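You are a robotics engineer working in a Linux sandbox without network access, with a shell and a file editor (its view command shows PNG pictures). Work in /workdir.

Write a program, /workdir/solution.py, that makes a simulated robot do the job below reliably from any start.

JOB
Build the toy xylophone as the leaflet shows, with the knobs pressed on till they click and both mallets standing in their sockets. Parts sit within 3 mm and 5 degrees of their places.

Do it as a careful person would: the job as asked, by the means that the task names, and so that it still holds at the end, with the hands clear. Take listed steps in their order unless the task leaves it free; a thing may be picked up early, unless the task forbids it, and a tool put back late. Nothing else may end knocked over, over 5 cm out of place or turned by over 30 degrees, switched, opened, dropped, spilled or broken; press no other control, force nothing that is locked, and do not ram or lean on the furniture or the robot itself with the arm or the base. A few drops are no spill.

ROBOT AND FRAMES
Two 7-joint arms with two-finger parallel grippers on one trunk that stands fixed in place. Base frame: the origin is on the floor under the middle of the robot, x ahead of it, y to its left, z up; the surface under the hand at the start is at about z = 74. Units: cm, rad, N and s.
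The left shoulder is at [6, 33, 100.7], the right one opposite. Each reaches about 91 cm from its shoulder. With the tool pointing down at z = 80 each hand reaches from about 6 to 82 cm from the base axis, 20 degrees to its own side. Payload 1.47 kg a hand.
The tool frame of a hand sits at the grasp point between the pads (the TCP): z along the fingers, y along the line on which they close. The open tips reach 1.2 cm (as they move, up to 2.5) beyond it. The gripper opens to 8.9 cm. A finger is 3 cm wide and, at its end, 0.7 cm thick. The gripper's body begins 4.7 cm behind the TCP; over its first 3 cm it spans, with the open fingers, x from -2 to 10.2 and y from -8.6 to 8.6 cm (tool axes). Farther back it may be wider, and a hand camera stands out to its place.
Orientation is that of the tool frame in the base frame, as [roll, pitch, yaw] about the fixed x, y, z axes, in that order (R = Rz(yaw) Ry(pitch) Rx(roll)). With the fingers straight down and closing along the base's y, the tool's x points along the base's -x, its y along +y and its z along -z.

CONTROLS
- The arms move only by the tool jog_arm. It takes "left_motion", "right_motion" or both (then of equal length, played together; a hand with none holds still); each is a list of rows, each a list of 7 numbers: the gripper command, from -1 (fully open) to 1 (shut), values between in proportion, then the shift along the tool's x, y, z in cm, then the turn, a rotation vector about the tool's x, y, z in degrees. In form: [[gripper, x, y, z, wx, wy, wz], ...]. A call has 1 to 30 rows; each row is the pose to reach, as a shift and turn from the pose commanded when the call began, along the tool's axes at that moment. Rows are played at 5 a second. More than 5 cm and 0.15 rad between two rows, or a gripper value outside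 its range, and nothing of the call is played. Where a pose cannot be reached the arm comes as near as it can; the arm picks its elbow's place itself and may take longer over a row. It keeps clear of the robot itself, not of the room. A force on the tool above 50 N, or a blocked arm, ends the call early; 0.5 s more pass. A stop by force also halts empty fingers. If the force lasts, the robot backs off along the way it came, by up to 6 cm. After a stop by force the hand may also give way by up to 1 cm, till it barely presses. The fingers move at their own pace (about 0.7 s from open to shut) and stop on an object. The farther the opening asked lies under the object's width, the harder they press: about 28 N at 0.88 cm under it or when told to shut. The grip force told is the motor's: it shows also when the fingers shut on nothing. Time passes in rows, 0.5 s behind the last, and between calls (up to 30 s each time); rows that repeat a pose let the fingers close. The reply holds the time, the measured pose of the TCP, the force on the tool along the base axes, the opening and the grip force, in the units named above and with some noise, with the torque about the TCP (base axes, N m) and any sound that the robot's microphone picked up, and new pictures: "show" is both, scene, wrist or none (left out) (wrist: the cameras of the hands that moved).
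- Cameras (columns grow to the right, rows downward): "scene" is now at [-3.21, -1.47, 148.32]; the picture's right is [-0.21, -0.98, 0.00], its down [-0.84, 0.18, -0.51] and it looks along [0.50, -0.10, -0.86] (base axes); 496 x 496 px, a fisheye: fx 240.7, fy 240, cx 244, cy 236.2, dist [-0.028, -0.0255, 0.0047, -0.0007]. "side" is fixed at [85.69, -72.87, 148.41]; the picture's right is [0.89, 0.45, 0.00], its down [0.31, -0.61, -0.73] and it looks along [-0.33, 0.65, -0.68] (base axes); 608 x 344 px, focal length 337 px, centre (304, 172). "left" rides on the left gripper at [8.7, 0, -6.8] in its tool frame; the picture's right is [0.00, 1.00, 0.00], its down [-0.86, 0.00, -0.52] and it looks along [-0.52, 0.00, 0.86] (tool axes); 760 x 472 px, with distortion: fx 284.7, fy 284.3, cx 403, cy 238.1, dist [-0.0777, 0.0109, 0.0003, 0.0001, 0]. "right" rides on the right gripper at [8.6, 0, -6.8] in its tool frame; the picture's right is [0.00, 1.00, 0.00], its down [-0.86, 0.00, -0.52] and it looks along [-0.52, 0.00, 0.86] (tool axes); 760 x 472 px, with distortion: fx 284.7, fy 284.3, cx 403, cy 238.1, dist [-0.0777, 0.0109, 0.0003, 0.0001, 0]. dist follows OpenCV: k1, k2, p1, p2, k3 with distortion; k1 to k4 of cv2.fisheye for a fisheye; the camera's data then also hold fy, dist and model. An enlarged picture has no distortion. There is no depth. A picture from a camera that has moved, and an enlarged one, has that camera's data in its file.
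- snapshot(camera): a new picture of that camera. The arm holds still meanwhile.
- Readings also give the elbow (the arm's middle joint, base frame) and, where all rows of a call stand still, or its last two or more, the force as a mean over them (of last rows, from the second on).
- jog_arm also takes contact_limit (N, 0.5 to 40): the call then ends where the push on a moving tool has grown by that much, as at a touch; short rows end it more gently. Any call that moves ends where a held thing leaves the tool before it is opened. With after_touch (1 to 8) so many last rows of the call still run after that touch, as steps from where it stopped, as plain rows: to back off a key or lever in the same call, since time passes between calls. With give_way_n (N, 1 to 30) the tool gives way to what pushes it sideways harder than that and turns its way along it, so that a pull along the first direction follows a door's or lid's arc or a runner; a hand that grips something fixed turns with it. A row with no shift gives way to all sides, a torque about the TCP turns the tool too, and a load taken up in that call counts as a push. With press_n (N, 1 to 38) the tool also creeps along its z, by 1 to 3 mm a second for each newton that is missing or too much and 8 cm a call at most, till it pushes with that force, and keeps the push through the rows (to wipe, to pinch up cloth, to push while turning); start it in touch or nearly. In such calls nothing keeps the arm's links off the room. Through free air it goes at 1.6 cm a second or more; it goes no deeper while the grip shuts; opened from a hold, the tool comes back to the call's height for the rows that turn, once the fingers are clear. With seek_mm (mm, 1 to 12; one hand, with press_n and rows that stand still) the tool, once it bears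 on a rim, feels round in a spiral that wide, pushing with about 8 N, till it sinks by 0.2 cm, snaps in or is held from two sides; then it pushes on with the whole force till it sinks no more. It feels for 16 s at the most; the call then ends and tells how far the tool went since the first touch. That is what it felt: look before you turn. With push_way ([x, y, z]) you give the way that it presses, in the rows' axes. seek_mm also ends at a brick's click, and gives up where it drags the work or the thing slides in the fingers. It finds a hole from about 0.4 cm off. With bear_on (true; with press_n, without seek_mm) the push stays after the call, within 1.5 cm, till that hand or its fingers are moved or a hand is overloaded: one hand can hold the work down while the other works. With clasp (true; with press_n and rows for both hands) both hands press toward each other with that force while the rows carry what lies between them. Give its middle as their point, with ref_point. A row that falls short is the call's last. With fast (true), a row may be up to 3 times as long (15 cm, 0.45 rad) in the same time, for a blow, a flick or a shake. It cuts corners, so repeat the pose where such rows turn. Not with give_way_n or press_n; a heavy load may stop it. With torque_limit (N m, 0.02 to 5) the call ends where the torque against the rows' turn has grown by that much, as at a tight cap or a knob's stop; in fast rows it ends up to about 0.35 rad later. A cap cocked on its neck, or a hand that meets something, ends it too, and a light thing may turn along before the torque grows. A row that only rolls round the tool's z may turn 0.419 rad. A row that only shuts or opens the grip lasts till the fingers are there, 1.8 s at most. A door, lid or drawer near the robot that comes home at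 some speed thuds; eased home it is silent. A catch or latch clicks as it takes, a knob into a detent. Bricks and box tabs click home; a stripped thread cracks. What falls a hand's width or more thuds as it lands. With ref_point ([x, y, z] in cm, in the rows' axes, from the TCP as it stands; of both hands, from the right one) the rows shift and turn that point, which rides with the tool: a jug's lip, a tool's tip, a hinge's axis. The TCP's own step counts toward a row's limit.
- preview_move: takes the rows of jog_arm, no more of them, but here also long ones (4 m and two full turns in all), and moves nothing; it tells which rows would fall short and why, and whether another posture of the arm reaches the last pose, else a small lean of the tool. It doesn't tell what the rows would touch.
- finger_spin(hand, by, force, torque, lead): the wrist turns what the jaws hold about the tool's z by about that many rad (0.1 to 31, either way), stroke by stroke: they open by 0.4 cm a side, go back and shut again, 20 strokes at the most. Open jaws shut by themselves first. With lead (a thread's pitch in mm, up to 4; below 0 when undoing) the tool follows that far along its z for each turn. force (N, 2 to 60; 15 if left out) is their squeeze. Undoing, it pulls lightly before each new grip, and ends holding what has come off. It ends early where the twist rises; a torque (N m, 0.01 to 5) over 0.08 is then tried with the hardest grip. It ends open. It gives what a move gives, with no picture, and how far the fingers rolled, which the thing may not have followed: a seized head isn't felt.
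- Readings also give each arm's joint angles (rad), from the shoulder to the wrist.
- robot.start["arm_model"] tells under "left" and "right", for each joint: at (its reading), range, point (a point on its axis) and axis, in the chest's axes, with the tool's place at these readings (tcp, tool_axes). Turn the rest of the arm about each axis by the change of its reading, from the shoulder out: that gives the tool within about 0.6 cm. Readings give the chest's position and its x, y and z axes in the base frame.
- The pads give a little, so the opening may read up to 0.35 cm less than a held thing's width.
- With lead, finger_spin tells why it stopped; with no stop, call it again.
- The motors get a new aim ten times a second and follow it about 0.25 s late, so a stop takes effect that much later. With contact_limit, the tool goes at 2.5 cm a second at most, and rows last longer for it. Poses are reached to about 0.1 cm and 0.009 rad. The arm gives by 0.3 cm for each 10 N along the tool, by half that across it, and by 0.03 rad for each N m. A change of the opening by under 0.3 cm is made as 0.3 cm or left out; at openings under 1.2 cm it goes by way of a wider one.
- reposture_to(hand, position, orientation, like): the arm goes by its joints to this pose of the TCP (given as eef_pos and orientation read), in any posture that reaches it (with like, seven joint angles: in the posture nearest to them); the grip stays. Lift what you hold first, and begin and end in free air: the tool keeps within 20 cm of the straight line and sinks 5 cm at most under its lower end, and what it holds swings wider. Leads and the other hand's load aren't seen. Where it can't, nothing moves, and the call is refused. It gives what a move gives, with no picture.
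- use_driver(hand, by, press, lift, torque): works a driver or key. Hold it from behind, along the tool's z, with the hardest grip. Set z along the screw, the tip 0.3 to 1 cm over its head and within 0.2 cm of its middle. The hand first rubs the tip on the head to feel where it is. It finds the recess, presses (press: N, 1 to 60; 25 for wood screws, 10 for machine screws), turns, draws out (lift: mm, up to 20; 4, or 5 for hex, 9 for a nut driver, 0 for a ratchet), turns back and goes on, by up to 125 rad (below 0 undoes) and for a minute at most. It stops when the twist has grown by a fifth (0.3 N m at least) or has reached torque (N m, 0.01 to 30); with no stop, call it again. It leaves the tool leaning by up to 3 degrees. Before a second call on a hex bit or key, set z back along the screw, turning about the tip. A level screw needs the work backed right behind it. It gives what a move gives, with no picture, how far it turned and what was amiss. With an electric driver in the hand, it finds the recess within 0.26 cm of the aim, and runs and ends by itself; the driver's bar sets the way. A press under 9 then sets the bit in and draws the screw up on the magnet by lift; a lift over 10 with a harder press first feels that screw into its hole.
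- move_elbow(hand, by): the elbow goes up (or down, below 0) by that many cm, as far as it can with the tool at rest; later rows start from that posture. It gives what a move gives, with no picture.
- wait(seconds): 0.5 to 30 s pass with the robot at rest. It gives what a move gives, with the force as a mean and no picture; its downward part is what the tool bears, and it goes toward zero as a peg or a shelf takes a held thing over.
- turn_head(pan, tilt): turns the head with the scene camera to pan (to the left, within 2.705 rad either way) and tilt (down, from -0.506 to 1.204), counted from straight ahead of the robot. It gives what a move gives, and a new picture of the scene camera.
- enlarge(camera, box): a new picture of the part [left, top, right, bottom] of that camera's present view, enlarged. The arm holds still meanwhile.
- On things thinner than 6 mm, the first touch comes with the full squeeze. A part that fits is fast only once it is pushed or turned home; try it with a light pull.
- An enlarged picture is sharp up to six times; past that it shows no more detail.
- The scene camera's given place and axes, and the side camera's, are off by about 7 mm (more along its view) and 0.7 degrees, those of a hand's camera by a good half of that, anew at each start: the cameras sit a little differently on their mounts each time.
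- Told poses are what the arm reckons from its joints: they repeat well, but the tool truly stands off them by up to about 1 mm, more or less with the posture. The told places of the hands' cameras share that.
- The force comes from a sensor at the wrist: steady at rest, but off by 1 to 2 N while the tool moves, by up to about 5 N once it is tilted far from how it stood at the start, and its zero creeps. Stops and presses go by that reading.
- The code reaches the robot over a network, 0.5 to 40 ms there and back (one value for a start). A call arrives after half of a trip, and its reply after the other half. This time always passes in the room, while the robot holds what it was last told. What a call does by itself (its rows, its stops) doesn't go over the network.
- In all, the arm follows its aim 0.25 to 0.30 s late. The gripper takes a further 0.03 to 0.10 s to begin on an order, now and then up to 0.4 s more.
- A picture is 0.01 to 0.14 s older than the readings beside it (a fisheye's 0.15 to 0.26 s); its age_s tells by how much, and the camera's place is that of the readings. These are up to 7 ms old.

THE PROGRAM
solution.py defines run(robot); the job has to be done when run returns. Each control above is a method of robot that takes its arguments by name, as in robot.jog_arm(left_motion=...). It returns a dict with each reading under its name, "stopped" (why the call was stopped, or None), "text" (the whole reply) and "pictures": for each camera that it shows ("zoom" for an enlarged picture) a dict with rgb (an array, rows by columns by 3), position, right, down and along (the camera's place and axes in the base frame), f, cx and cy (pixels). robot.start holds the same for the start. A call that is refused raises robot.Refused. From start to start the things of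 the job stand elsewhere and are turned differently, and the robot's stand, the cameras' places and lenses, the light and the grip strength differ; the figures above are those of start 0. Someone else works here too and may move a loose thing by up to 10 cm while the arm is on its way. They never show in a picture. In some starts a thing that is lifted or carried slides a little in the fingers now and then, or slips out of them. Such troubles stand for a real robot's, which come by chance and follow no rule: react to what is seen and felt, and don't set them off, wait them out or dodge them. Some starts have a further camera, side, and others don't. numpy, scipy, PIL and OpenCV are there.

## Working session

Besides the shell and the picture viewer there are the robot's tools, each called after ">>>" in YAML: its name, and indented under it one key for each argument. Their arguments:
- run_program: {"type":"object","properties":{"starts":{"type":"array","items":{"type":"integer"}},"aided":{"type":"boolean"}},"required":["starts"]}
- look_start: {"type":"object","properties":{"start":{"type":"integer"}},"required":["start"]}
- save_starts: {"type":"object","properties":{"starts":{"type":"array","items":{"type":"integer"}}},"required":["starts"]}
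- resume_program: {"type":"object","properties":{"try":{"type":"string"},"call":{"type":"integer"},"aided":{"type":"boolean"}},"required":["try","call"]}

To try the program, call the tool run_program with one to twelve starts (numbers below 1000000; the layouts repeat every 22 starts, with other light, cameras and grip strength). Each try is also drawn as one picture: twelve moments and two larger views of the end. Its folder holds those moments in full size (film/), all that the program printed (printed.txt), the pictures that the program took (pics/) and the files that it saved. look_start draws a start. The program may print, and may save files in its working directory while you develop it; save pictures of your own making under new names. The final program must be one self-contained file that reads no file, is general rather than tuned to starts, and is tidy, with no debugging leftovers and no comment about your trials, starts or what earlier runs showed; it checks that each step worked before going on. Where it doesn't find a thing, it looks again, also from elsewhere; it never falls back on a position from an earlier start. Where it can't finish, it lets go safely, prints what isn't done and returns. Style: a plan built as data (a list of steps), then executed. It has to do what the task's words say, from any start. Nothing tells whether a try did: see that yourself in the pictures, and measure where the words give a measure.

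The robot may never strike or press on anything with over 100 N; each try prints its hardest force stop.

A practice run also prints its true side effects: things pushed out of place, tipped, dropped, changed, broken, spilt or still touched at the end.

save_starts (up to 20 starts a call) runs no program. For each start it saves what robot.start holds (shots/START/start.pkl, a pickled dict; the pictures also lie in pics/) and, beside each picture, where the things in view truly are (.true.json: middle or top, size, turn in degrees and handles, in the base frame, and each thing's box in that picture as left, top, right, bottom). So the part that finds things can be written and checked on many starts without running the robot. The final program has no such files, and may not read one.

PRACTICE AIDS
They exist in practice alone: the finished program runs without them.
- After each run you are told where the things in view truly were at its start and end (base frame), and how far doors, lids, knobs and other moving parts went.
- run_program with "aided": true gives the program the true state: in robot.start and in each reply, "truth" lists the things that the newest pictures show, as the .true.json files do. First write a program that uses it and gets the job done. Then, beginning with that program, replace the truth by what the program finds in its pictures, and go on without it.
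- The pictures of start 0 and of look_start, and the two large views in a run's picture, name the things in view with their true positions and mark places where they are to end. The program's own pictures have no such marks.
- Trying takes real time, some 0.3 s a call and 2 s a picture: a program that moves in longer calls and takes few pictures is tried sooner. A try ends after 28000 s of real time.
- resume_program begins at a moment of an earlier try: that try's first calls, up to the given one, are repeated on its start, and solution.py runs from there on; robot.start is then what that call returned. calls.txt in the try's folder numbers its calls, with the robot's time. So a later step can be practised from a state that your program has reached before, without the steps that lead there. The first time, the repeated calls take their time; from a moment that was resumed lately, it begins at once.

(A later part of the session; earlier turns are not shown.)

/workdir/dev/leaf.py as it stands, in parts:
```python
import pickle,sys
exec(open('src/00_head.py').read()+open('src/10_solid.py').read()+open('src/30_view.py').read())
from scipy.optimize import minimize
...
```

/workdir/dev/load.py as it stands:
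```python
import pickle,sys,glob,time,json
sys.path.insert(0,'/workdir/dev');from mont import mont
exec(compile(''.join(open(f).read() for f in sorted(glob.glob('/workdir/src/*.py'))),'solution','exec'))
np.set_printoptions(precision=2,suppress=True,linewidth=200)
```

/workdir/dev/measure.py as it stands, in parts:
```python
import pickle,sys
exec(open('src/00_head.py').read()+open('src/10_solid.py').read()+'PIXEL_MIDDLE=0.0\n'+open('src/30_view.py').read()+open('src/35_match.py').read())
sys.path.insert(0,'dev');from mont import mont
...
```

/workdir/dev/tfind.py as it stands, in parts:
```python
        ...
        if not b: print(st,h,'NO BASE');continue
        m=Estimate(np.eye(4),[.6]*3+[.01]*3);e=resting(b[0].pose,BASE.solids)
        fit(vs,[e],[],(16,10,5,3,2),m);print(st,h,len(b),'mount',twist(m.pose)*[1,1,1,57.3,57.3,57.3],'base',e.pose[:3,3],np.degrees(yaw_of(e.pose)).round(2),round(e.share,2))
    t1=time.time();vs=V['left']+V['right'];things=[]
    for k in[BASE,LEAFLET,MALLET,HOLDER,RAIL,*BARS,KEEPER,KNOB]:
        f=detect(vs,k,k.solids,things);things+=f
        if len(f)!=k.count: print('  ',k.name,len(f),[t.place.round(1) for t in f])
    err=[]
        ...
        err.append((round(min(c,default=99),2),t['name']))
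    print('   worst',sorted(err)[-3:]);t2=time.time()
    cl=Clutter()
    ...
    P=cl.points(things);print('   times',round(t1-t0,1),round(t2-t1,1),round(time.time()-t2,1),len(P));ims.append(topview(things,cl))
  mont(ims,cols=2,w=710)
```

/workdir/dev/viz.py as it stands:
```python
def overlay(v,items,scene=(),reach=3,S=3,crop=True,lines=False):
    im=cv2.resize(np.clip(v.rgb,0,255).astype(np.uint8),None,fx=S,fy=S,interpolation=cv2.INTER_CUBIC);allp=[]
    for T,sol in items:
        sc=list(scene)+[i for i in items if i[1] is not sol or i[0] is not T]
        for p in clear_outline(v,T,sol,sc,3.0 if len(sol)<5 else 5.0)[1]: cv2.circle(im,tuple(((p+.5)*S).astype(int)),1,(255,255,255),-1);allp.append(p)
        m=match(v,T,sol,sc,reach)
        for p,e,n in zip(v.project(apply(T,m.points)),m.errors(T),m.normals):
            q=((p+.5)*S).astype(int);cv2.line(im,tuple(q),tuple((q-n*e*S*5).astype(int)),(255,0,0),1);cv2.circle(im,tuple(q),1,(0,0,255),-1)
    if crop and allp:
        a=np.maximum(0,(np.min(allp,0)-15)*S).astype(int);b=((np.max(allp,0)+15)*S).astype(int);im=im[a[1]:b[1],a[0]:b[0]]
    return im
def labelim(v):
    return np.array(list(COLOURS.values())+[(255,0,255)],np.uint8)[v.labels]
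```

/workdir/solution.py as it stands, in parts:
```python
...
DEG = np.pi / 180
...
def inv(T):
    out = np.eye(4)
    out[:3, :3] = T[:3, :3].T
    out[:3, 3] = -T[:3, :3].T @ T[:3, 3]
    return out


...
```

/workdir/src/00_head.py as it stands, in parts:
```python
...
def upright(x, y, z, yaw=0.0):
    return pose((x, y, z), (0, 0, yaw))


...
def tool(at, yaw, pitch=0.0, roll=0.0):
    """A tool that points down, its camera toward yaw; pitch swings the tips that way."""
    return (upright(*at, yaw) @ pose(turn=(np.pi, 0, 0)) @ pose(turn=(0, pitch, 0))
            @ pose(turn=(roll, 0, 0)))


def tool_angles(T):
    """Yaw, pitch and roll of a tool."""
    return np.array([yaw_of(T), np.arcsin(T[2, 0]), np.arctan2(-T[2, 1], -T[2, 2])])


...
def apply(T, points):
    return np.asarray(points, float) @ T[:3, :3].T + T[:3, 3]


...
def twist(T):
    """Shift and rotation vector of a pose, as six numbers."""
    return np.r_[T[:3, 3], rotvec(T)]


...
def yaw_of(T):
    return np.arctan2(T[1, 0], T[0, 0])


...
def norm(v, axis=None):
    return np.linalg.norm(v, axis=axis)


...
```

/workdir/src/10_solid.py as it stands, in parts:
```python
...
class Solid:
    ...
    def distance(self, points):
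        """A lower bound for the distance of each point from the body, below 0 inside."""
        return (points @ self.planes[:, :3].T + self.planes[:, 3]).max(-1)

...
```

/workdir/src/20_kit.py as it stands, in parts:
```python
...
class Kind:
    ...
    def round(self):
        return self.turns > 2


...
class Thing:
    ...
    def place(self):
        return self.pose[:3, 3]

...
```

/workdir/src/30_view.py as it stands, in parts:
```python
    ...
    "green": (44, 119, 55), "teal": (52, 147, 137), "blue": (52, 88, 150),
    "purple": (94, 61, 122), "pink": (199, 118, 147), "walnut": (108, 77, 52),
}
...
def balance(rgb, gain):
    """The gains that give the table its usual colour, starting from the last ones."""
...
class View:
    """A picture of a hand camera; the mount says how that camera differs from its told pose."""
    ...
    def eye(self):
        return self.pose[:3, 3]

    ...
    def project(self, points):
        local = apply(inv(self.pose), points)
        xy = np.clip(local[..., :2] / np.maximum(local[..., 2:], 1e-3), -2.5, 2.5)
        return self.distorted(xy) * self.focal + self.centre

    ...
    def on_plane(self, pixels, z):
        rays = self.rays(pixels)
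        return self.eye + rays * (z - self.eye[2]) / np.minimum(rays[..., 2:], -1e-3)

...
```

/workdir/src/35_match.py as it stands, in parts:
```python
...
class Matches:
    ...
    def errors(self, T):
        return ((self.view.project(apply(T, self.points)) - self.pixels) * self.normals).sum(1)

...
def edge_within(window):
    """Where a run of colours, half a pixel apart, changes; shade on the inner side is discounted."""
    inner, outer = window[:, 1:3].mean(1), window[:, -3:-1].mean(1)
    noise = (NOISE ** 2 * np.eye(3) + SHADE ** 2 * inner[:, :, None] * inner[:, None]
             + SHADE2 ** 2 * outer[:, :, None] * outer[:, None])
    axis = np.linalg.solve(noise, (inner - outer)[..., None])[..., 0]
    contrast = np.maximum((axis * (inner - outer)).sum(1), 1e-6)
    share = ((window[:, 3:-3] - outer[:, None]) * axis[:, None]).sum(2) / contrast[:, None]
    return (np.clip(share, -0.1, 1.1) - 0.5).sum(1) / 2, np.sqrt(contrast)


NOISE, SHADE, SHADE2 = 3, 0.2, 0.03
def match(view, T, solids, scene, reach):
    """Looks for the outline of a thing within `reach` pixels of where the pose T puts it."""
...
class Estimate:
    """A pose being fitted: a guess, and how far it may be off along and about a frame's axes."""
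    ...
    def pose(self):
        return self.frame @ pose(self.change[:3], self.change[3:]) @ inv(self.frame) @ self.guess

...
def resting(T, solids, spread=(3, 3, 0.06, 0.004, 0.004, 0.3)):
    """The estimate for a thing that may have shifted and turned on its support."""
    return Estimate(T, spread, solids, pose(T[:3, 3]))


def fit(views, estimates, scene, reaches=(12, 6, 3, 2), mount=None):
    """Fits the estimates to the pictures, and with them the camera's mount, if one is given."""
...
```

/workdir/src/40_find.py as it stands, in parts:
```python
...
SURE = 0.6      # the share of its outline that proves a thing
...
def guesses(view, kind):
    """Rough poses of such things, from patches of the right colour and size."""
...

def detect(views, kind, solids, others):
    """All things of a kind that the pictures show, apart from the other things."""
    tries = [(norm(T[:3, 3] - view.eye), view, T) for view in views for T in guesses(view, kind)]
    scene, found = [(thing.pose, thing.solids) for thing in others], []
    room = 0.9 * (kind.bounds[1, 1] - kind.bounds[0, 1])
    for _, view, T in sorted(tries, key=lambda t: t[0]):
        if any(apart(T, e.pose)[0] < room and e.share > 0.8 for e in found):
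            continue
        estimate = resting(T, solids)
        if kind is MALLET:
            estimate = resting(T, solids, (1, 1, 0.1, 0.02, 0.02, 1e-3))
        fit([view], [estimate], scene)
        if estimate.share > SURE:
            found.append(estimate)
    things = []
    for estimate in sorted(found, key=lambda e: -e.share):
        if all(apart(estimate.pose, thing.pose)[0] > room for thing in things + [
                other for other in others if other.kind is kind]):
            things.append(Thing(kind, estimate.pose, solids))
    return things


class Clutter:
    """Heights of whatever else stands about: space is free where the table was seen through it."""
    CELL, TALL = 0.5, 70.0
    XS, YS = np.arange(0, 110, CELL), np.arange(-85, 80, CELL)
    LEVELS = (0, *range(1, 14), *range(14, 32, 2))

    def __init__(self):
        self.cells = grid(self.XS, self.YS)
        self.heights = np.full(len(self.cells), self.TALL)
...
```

```bash
cd /workdir && python3 - <<'E'
def sub(f,a,b):
    s=open(f).read();assert a in s,(f,a);open(f,'w').write(s.replace(a,b))
sub('src/35_match.py','NOISE, SHADE, SHADE2 = 3, 0.2, 0.03\n','')
sub('src/35_match.py','''(NOISE ** 2 * np.eye(3) + SHADE ** 2 * inner[:, :, None] * inner[:, None]
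             + SHADE2 ** 2 * outer''','''(3 ** 2 * np.eye(3) + 0.15 ** 2 * inner[:, :, None] * inner[:, None]
             + 0.03 ** 2 * outer''')
sub('src/30_view.py','(108, 77, 52)','(98, 74, 53)')
E
cat > dev/t3.py <<'E'
exec(open('dev/load.py').read());exec(open('dev/viz.py').read())
print('ref left [0.328,0.004,-0.629, 0.03,-0.12,-0.19], right [-0.34,-0.05,-0.14, 0.12,-0.28,0.01]')
for st in (0,9):
 log=pickle.load(open(f'runs/008_start{st}/log.pkl','rb'))
 for ids in([5,6,7],[4,5,6,7],[1,2,3,4,5,6,7],[11,12,13],[10,11,12,13],[0,8,9,10,11,12,13]):
  for sz in (.02,.1):
    V=[View(log[i]['pic'],balance(log[i]['pic']['rgb'],np.ones(3,np.float32)),np.eye(4),8.88) for i in ids]
    m=Estimate(np.eye(4),[.5]*3+[.006]*3);e=resting(upright(45.3,-2.7,74,-156*DEG) if st==0 else upright(48.3,-3.1,74,-74*DEG),BASE.solids,(3,3,sz,.002,.002,.3))
    fit(V,[e],[],(16,10,5,3,2),m);print(ids,sz,'mount',twist(m.pose)*[1,1,1,57.3,57.3,57.3],'base',e.pose[:3,3],np.degrees(yaw_of(e.pose)).round(2),round(e.share,2),np.median(abs(np.concatenate([match(v,e.pose,BASE.solids,[],2).errors(e.pose) for v in V]))).round(2))
log=pickle.load(open('runs/006_start0/log.pkl','rb'))
V=[View(p,balance(p['rgb'],np.ones(3,np.float32)),np.eye(4),8.88) for t,h,p in log if h=='left' and 'dist' in p]
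for v in V:print(v.tool[:3,3],np.degrees(tool_angles(v.tool)))
for sz in (.02,.1,1):
    m=Estimate(np.eye(4),[.5]*3+[.006]*3);e=resting(upright(45.3,-2.7,74,-156*DEG),BASE.solids,(3,3,sz,.002,.002,.3))
    fit(V,[e],[],(16,10,5,3,2),m);print(sz,'mount',twist(m.pose)*[1,1,1,57.3,57.3,57.3],'base',e.pose[:3,3],np.degrees(yaw_of(e.pose)).round(2),round(e.share,2),np.median(abs(np.concatenate([match(v,e.pose,BASE.solids,[],2).errors(e.pose) for v in V]))).round(2))
E
python3 dev/t3.py
```

```text
ref left [0.328,0.004,-0.629, 0.03,-0.12,-0.19], right [-0.34,-0.05,-0.14, 0.12,-0.28,0.01]
[5, 6, 7] 0.02 mount [ 0.32 -0.   -0.64 -0.05 -0.14 -0.11] base [45.3  -2.67 74.  ] -155.75 0.99 0.08
[5, 6, 7] 0.1 mount [ 0.32 -0.01 -0.62 -0.05 -0.14 -0.11] base [45.3  -2.67 73.98] -155.75 0.99 0.08
[4, 5, 6, 7] 0.02 mount [ 0.33  0.14 -0.61  0.29 -0.15 -0.19] base [45.3  -2.67 73.99] -155.69 0.99 0.1
[4, 5, 6, 7] 0.1 mount [ 0.34 -0.01 -0.49  0.12 -0.2  -0.08] base [45.29 -2.66 73.84] -155.8 0.99 0.08
[1, 2, 3, 4, 5, 6, 7] 0.02 mount [ 0.33  0.14 -0.6   0.29 -0.15 -0.19] base [45.3  -2.68 73.98] -155.69 0.99 0.11
[1, 2, 3, 4, 5, 6, 7] 0.1 mount [ 0.34 -0.   -0.48  0.14 -0.19 -0.15] base [45.29 -2.67 73.83] -155.74 0.99 0.1
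[11, 12, 13] 0.02 mount [-0.34 -0.05 -0.03  0.1  -0.28 -0.15] base [45.36 -2.75 74.  ] -155.45 0.99 0.16
[11, 12, 13] 0.1 mount [-0.34 -0.05 -0.03  0.1  -0.28 -0.15] base [45.36 -2.75 74.  ] -155.45 0.99 0.16
[10, 11, 12, 13] 0.02 mount [-0.31 -0.02 -0.02  0.19 -0.39  0.07] base [45.34 -2.73 73.99] -155.68 0.99 0.21
[10, 11, 12, 13] 0.1 mount [-0.31 -0.08  0.06  0.15 -0.38  0.04] base [45.34 -2.73 73.91] -155.65 0.99 0.18
[0, 8, 9, 10, 11, 12, 13] 0.02 mount [-0.23 -0.02 -0.02  0.18 -0.57  0.14] base [45.33 -2.72 73.99] -155.82 0.99 0.2
[0, 8, 9, 10, 11, 12, 13] 0.1 mount [-0.23 -0.08  0.04  0.14 -0.56  0.11] base [45.34 -2.72 73.91] -155.79 0.99 0.19
[5, 6, 7] 0.02 mount [-0.61  0.32 -0.12 -0.19 -0.05  0.02] base [48.27 -3.2  74.  ] -73.61 0.99 0.13
[5, 6, 7] 0.1 mount [-0.61  0.31 -0.11 -0.19 -0.05  0.02] base [48.27 -3.2  73.99] -73.61 0.99 0.13
[4, 5, 6, 7] 0.02 mount [-0.57  0.33 -0.11 -0.17 -0.12  0.06] base [48.27 -3.19 74.  ] -73.68 0.99 0.16
[4, 5, 6, 7] 0.1 mount [-0.57  0.33 -0.12 -0.17 -0.12  0.05] base [48.27 -3.19 74.01] -73.67 0.99 0.16
[1, 2, 3, 4, 5, 6, 7] 0.02 mount [-0.49  0.38 -0.1  -0.05 -0.34  0.26] base [48.26 -3.17 74.  ] -73.96 0.99 0.16
[1, 2, 3, 4, 5, 6, 7] 0.1 mount [-0.49  0.41 -0.12 -0.03 -0.33  0.25] base [48.26 -3.17 74.03] -73.95 0.99 0.17
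[11, 12, 13] 0.02 mount [ 0.28  0.1   0.08 -0.62 -0.06 -0.06] base [48.32 -3.3  74.  ] -74.19 0.99 0.1
[11, 12, 13] 0.1 mount [ 0.28  0.1   0.08 -0.62 -0.06 -0.06] base [48.32 -3.3  74.  ] -74.19 0.99 0.1
[10, 11, 12, 13] 0.02 mount [ 0.25  0.22  0.11 -0.31  0.05 -0.17] base [48.32 -3.3  73.99] -74.05 0.99 0.2
[10, 11, 12, 13] 0.1 mount [ 0.23  0.05  0.26 -0.49  0.09 -0.2 ] base [48.32 -3.3  73.8 ] -73.99 0.99 0.13
[0, 8, 9, 10, 11, 12, 13] 0.02 mount [ 0.24  0.15  0.1  -0.45 -0.01  0.15] base [48.29 -3.28 73.98] -74.34 0.99 0.33
[0, 8, 9, 10, 11, 12, 13] 0.1 mount [ 0.23 -0.    0.27 -0.58  0.03  0.09] base [48.31 -3.29 73.79] -74.27 0.99 0.15
[46.45 -2.76 92.18] [179.93  20.91   0.18]
[43.15 -6.64 91.7 ] [-120.08    1.02   -0.31]
[49.56 -9.89 89.96] [-59.83 -13.97   0.27]
[44.31 -2.73 92.23] [-0.37 20.72 -0.05]
[42.56 -7.92 85.87] [ -0.31 -28.97  -0.17]
[ 33.57 -17.21  85.84] [-90.14 -28.93  -0.34]
[26.21 -7.96 87.17] [179.93 -19.    -0.19]
[61.58 14.05 85.5 ] [179.79 -23.94  -0.42]
[69.09 14.05 87.64] [179.69  12.67   0.23]
[68.25 11.65 87.71] [-109.97    0.91    0.14]
[65.68 15.17 87.34] [160.01  -3.86   0.19]
[43.98 18.92 81.12] [-179.98   25.95   -0.12]
[40.67 19.47 82.07] [-90.05   1.28  -0.24]
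[39.97 18.96 82.01] [-0.24  0.92  0.01]
0.02 mount [ 0.33 -0.01 -0.62 -0.04 -0.13 -0.22] base [45.3  -2.67 73.98] -155.69 0.99 0.18
0.1 mount [ 0.33 -0.04 -0.58 -0.05 -0.13 -0.22] base [45.3  -2.67 73.94] -155.7 0.98 0.18
1 mount [ 0.33 -0.04 -0.58 -0.05 -0.13 -0.21] base [45.3  -2.67 73.94] -155.7 0.98 0.18
```

```bash
cd /workdir && python3 - <<'E'
def sub(f,a,b):
    s=open(f).read();assert a in s,(f,a);open(f,'w').write(s.replace(a,b))
s=open('src/40_find.py').read()
a=s.index('def detect(');b=s.index('class Clutter')
s=s[:a]+'''def clash(thing, others):
    """Whether the middle of a thing lies within another thing."""
    middle = apply(thing.pose, thing.solids[0].centre)
    return any(other.solids[0].distance(apply(inv(other.pose), middle)) < 0.2 for other in others)


def detect(views, kind, solids, others):
    """All things of a kind that the pictures show, apart from the other things."""
    tries = [(norm(T[:3, 3] - view.eye), view, T) for view in views for T in guesses(view, kind)]
    scene, found = [(thing.pose, thing.solids) for thing in others], []
    lean = 0.02 if kind is MALLET else 0.006
    for _, view, T in sorted(tries, key=lambda t: t[0]):
        if clash(Thing(kind, T, solids), others + [thing for share, thing in found if share > 0.9]):
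            continue
        estimate = resting(T, solids, (3, 3, 0.25, lean, lean, 0.3))
        fit([view], [estimate], scene)
        if estimate.share > SURE:
            mark = solids[0].centre
            seen = view.project(apply(estimate.pose, mark))
            T = upright(*view.on_plane(seen, T[2, 3] + mark[2])[:2], T[2, 3], yaw_of(estimate.pose))
            found.append((estimate.share, Thing(kind, T @ pose(-mark * (1, 1, 0)), solids)))
    things = []
    for share, thing in sorted(found, key=lambda f: -f[0]):
        if not clash(thing, others + things):
            thing.share = share
            things.append(thing)
    return things


'''+s[b:]
open('src/40_find.py','w').write(s)
sub('dev/tfind.py',"""e=resting(b[0].pose,BASE.solids)
        fit(vs,[e],[],(16,10,5,3,2),m);""","""e=resting(b[0].pose,BASE.solids,(3,3,.01,.001,.001,.3))
        fit(vs[-3:],[e],[],(16,10,5,3,2),m)
        for v in vs:v.pose=v.told@m.pose
        """)
sub('dev/tfind.py',"[BASE,LEAFLET,MALLET,HOLDER,","[BASE,LEAFLET,HOLDER,MALLET,")
sub('dev/tfind.py',"[t.place.round(1) for t in f])","[(t.place.round(1),round(t.share,2)) for t in f])")
sub('dev/tfind.py',"sorted(err)[-3:])","[(float(a),b) for a,b in sorted(err)[-2:]],'low',sorted((round(t.share,2),t.kind.name) for t in things)[:4])")
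E
python3 dev/tfind.py 0 2 3 4 5 6 7 8 9 10 | grep -v times
```

```text
0 left 1 mount [ 0.32  0.01 -0.64 -0.02 -0.13 -0.12] base [45.29 -2.67 74.  ] -155.74 0.99
0 right 1 mount [-0.33 -0.06 -0.03  0.08 -0.29 -0.14] base [45.35 -2.75 74.  ] -155.46 0.99
   leaflet 2 [(array([ 80.2, -10.1,  74. ]), 0.98), (array([103.1,  35.2,  74. ]), 0.74)]
   worst [(0.21, 'teal bar'), (0.31, 'pink bar')] low [(0.74, 'leaflet'), (0.78, 'knob'), (0.78, 'knob'), (0.78, 'knob')]Traceback (most recent call last):
  File "/workdir/dev/tfind.py", line 37, in <module>
    P=cl.points(things);print('   times',round(t1-t0,1),round(t2-t1,1),round(time.time()-t2,1),len(P));ims.append(topview(things,cl))
                                                                                                                  ~~~~~~~^^^^^^^^^^^
  File "/workdir/dev/tfind.py", line 12, in topview
    cv2.polylines(im,[cv2.convexHull(p)],True,tuple(int(min(255,c*1.3+20)) for c in COLOURS[s.material]),1)
                                                                                    ~~~~~~~^^^^^^^^^^^^
KeyError: 'steel'
```

View /workdir/dev/a.png

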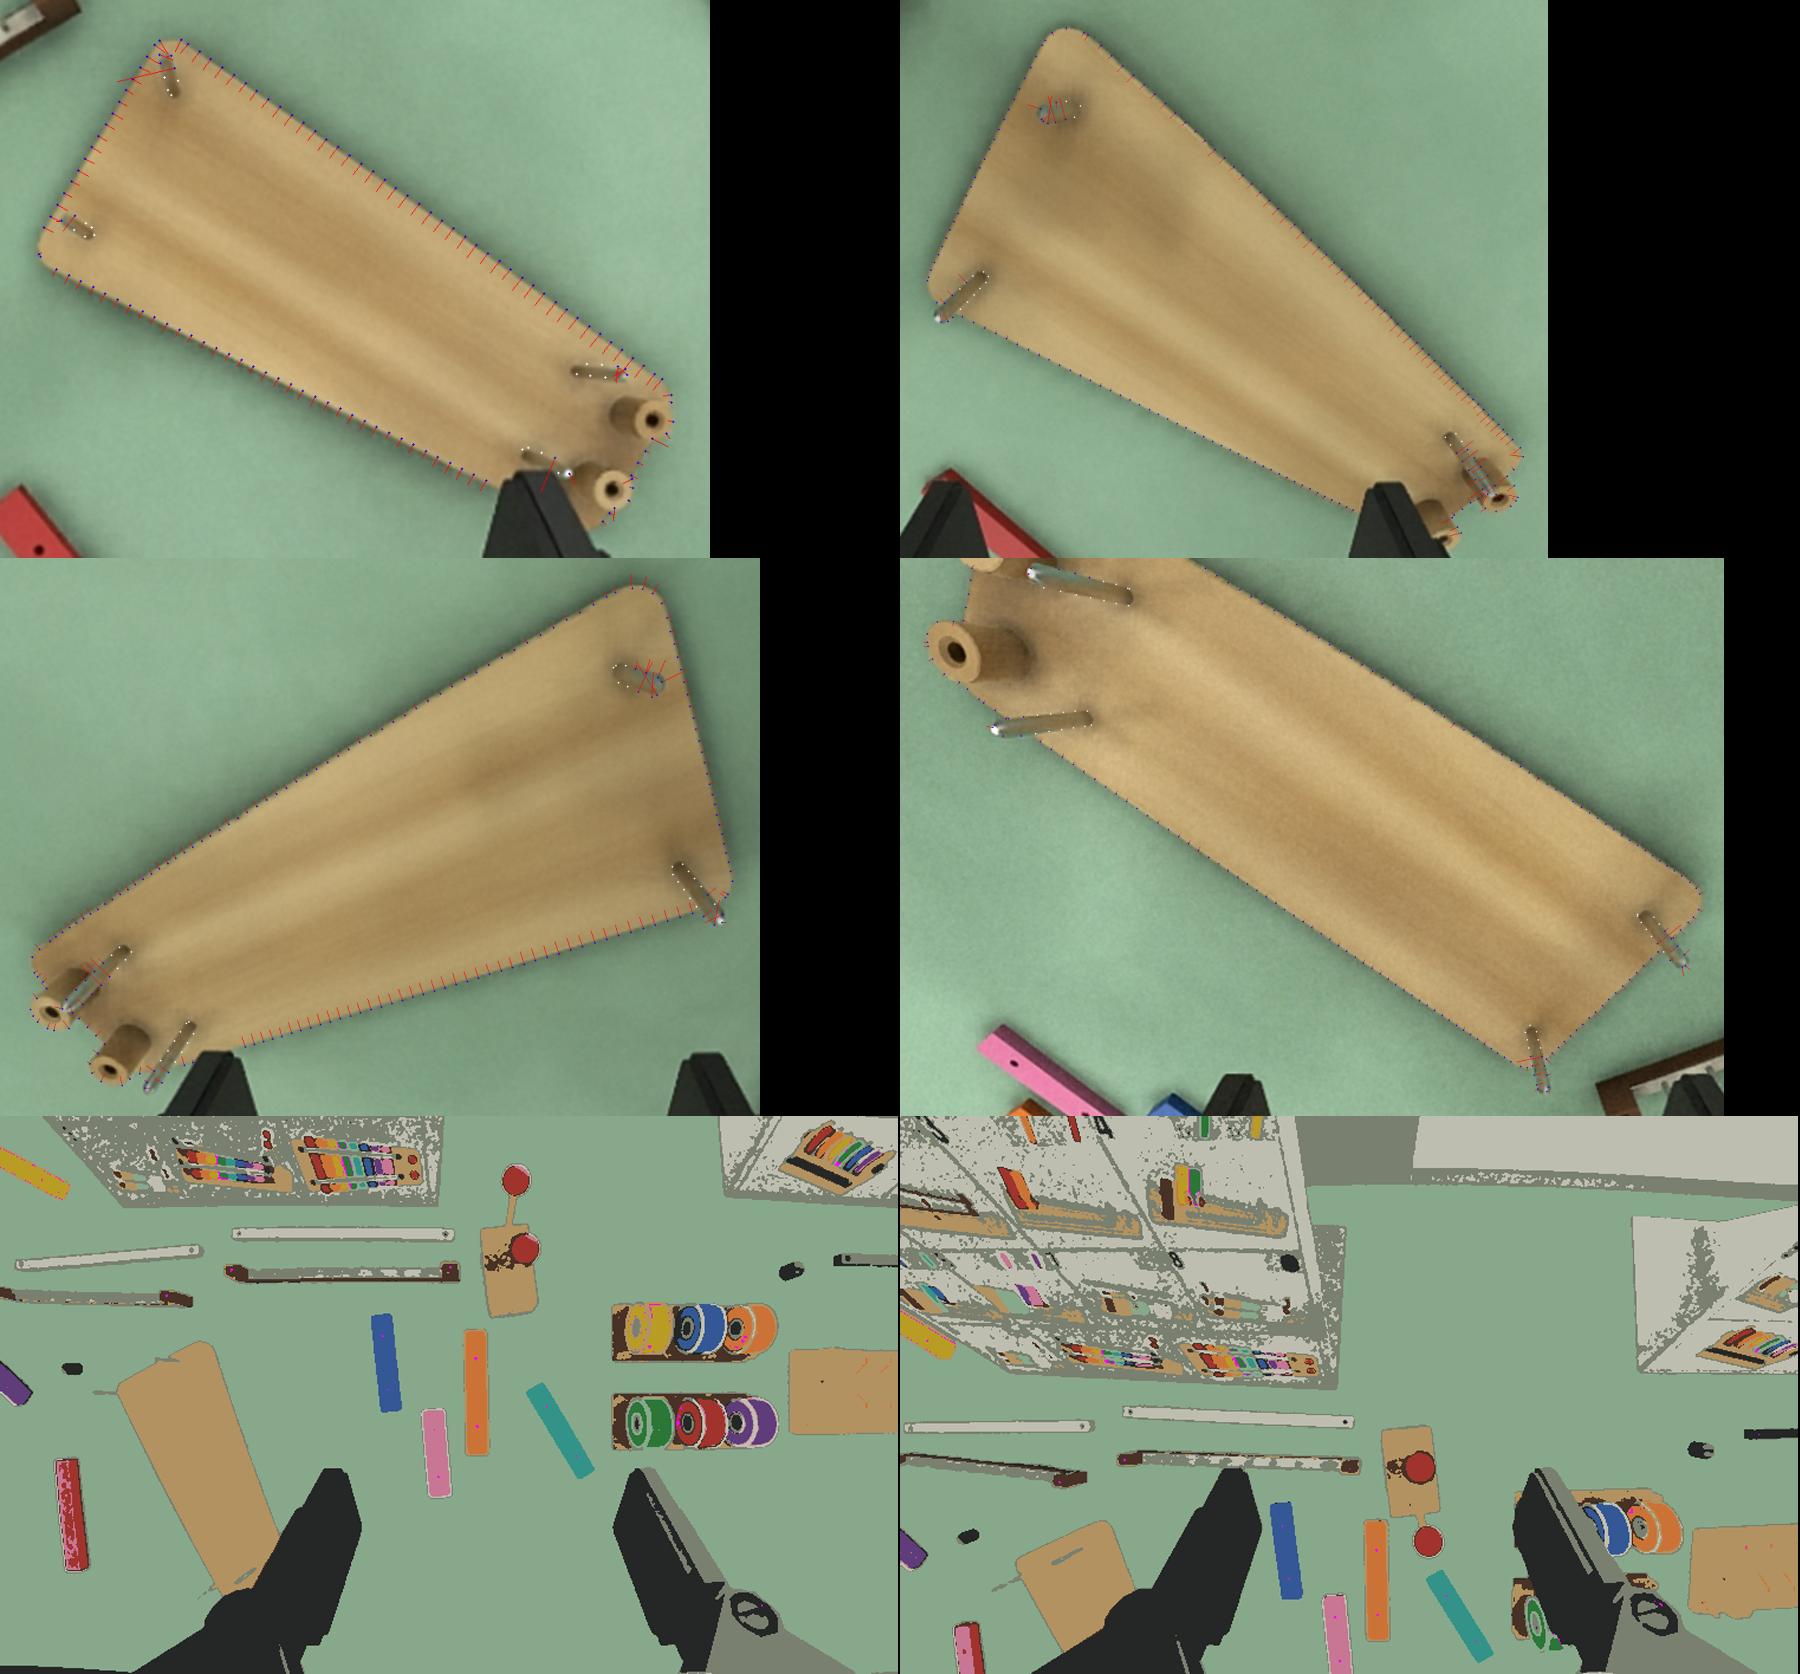

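```bash
cd /workdir && sed -i 's/COLOURS\[s.material\]/COLOURS.get(s.material,(200,200,200))/; s/things+=f$/things+=f[:k.count]/; s/mont(ims,cols=2,w=710)/cv2.imwrite("dev\/a.png",np.vstack([np.hstack(ims[i:i+2]) for i in range(0,min(6,len(ims)-1),2)])[:,:,::-1])/' dev/tfind.py && python3 dev/tfind.py 2 4 6 9 10 5 3 7 8 | grep -v -e times -e mount
```

```text
   worst [(0.4, 'mallet'), (0.5, 'brown rail')] low [(0.76, 'knob'), (0.78, 'knob'), (0.79, 'knob'), (0.83, 'mallet')]
   worst [(0.28, 'white keeper strip'), (0.57, 'pink bar')] low [(0.78, 'knob'), (0.78, 'knob'), (0.79, 'knob'), (0.82, 'knob')]
   worst [(0.25, 'orange bar'), (0.25, 'pink bar')] low [(0.78, 'knob'), (0.78, 'knob'), (0.81, 'knob'), (0.83, 'pink bar')]
   leaflet 2 [(array([80.7,  5.1, 74. ]), 0.93), (array([103.3,  37.6,  74. ]), 0.7)]
   mallet holder 2 [(array([ 71. , -41.1,  74. ]), 0.83), (array([ 62.7, -56.3,  74. ]), 0.65)]
   worst [(0.34, 'mallet'), (0.38, 'mallet')] low [(0.76, 'knob'), (0.78, 'knob'), (0.79, 'knob'), (0.8, 'knob')]
   mallet holder 2 [(array([ 73.1, -31.5,  74. ]), 0.9), (array([ 52.2, -46.3,  74. ]), 0.73)]
   worst [(0.26, 'pink bar'), (0.32, 'mallet')] low [(0.78, 'knob'), (0.78, 'knob'), (0.78, 'knob'), (0.79, 'knob')]
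   worst [(0.31, 'red bar'), (0.91, 'brown rail')] low [(0.76, 'knob'), (0.78, 'knob'), (0.79, 'knob'), (0.79, 'knob')]
   worst [(0.26, 'brown rail'), (0.33, 'teal bar')] low [(0.71, 'knob'), (0.78, 'knob'), (0.78, 'knob'), (0.78, 'knob')]
   worst [(0.37, 'purple bar'), (0.5, 'brown rail')] low [(0.78, 'knob'), (0.8, 'knob'), (0.81, 'knob'), (0.82, 'mallet holder')]
   leaflet 2 [(array([79.6,  6.5, 74. ]), 0.91), (array([103.3,  38. ,  74. ]), 0.69)]
   worst [(0.29, 'yellow bar'), (0.32, 'brown rail')] low [(0.76, 'knob'), (0.79, 'knob'), (0.83, 'mallet'), (0.84, 'purple bar')]
```

View /workdir/dev/a.png

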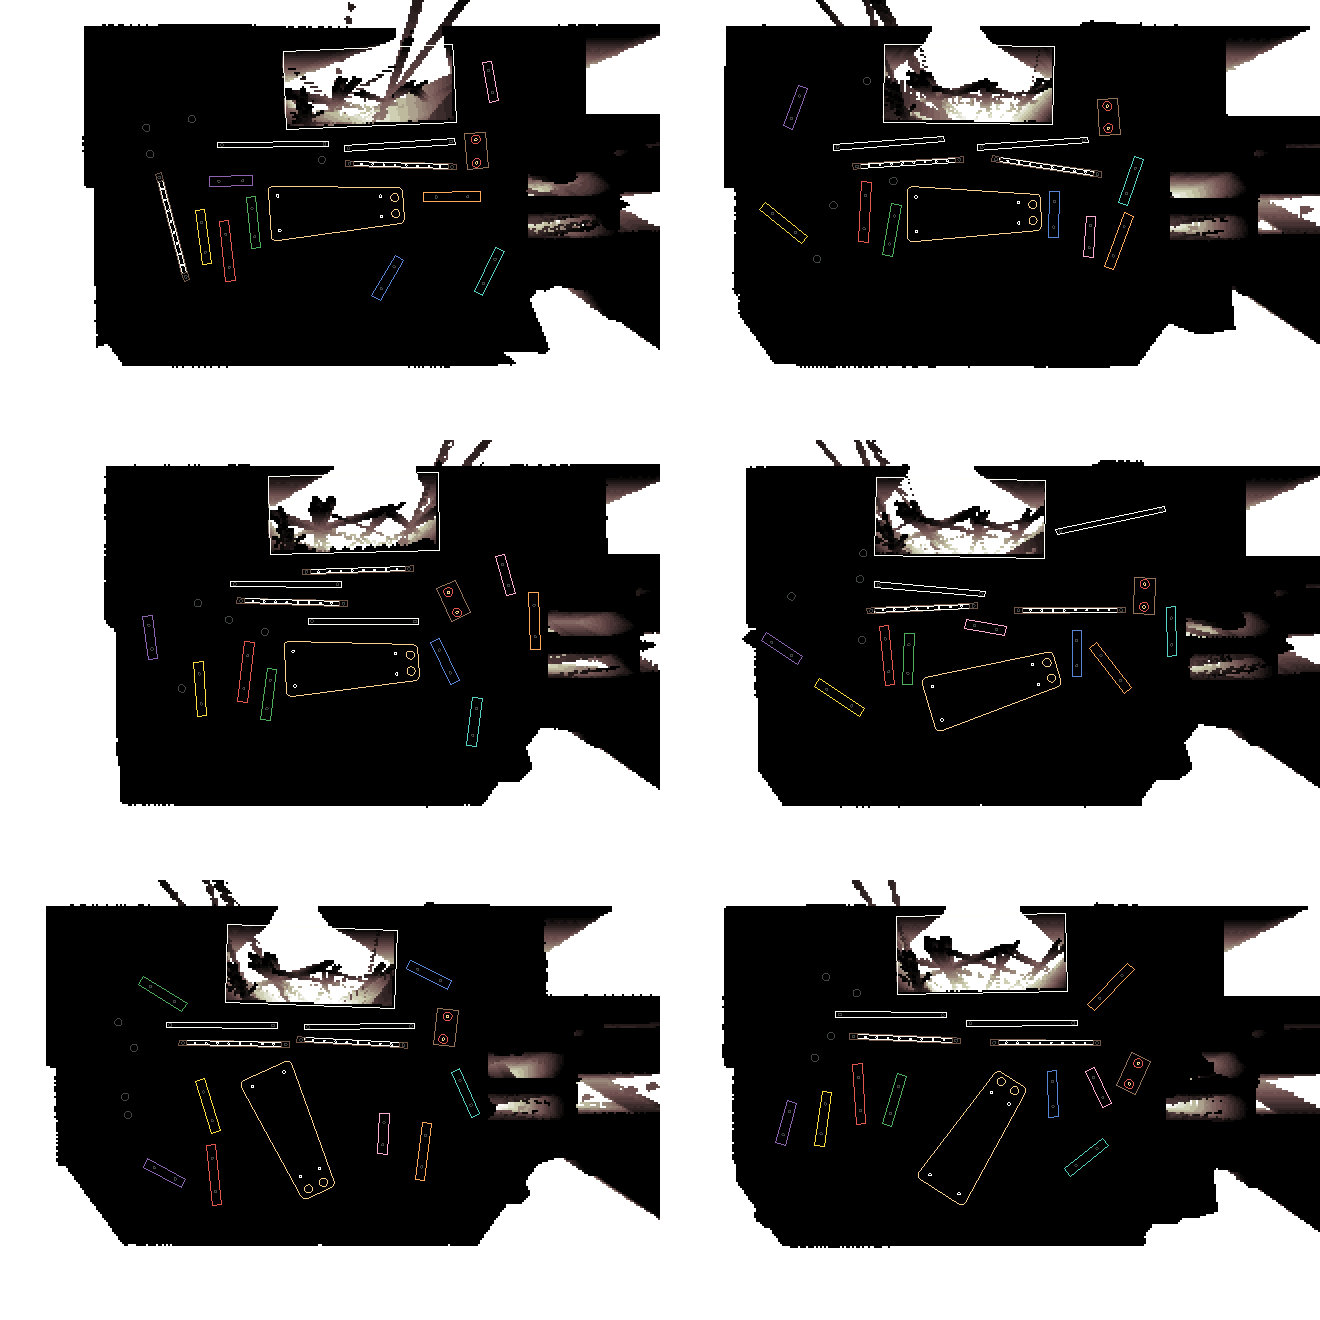

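```bash
cd /workdir && cat > dev/t4.py <<'E'
exec(open('dev/load.py').read())
for st in range(0,22,2):
    s=pickle.load(open(f'shots/{st}/start.pkl','rb'));o=[]
    for h in('left','right'):
        p=s['pictures'][h];v=View(p,1,np.eye(4),8.88);T=pose(s[h+'_eef_pos']);T[:3,:3]=Rotation.from_euler('xyz',s[h+'_orientation']).as_matrix()
        o+=[twist(inv(T)@v.tool)*[1,1,1,57.3,57.3,57.3],p['f'],p['rgb'].shape[:2]]
    print(st,*o,s['chest position'])
E
python3 dev/t4.py
```

```text
0 [-0.05 -0.01 -0.04  0.02  0.09  0.07] 284.7 (472, 760) [-0.08 -0.06  0.09  0.04  0.09  0.08] 284.7 (472, 760) [0.01, -0.01, 100.69]
2 [ 0.03 -0.02 -0.05  0.07 -0.06  0.02] 284.7 (472, 760) [ 0.06 -0.01  0.    0.1  -0.05 -0.01] 284.7 (472, 760) [-0.01, 0.01, 100.71]
4 [ 0.06 -0.1  -0.05  0.11 -0.02  0.11] 284.7 (472, 760) [ 0.06 -0.03  0.06  0.14  0.04  0.05] 284.7 (472, 760) [0.03, 0.0, 100.72]
6 [-0.02 -0.06 -0.03  0.05 -0.04  0.02] 284.7 (472, 760) [ 0.04 -0.07  0.01  0.09 -0.06 -0.01] 284.7 (472, 760) [-0.01, 0.0, 100.71]
8 [-0.07  0.01 -0.03  0.08 -0.06  0.02] 284.7 (472, 760) [-0.07  0.03  0.01 -0.   -0.06  0.01] 284.7 (472, 760) [0.01, 0.01, 100.68]
10 [-0.08 -0.05 -0.06  0.05 -0.11  0.09] 284.7 (472, 760) [-0.09 -0.1   0.02  0.09 -0.13  0.06] 284.7 (472, 760) [0.02, 0.01, 100.72]
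12 [-0.04  0.03  0.12  0.03 -0.06  0.01] 284.7 (472, 760) [ 0.08  0.04  0.03 -0.09 -0.04 -0.06] 284.7 (472, 760) [-0.02, 0.01, 100.71]
14 [-0.05  0.06 -0.06  0.03 -0.11  0.  ] 284.7 (472, 760) [-0.1   0.03  0.05  0.03 -0.13 -0.06] 284.7 (472, 760) [0.0, -0.01, 100.7]
16 [-0.09 -0.   -0.08  0.01 -0.12  0.01] 284.7 (472, 760) [-0.08 -0.02 -0.01  0.05 -0.07 -0.06] 284.7 (472, 760) [-0.01, 0.01, 100.7]
18 [-0.09  0.   -0.04  0.02 -0.08 -0.13] 284.7 (472, 760) [-0.1  -0.06  0.02  0.   -0.1  -0.05] 284.7 (472, 760) [-0.02, 0.01, 100.7]
20 [-0.05  0.02 -0.07  0.09 -0.04 -0.01] 284.7 (472, 760) [-0.07 -0.02  0.01  0.05 -0.01 -0.07] 284.7 (472, 760) [0.01, -0.01, 100.72]
```

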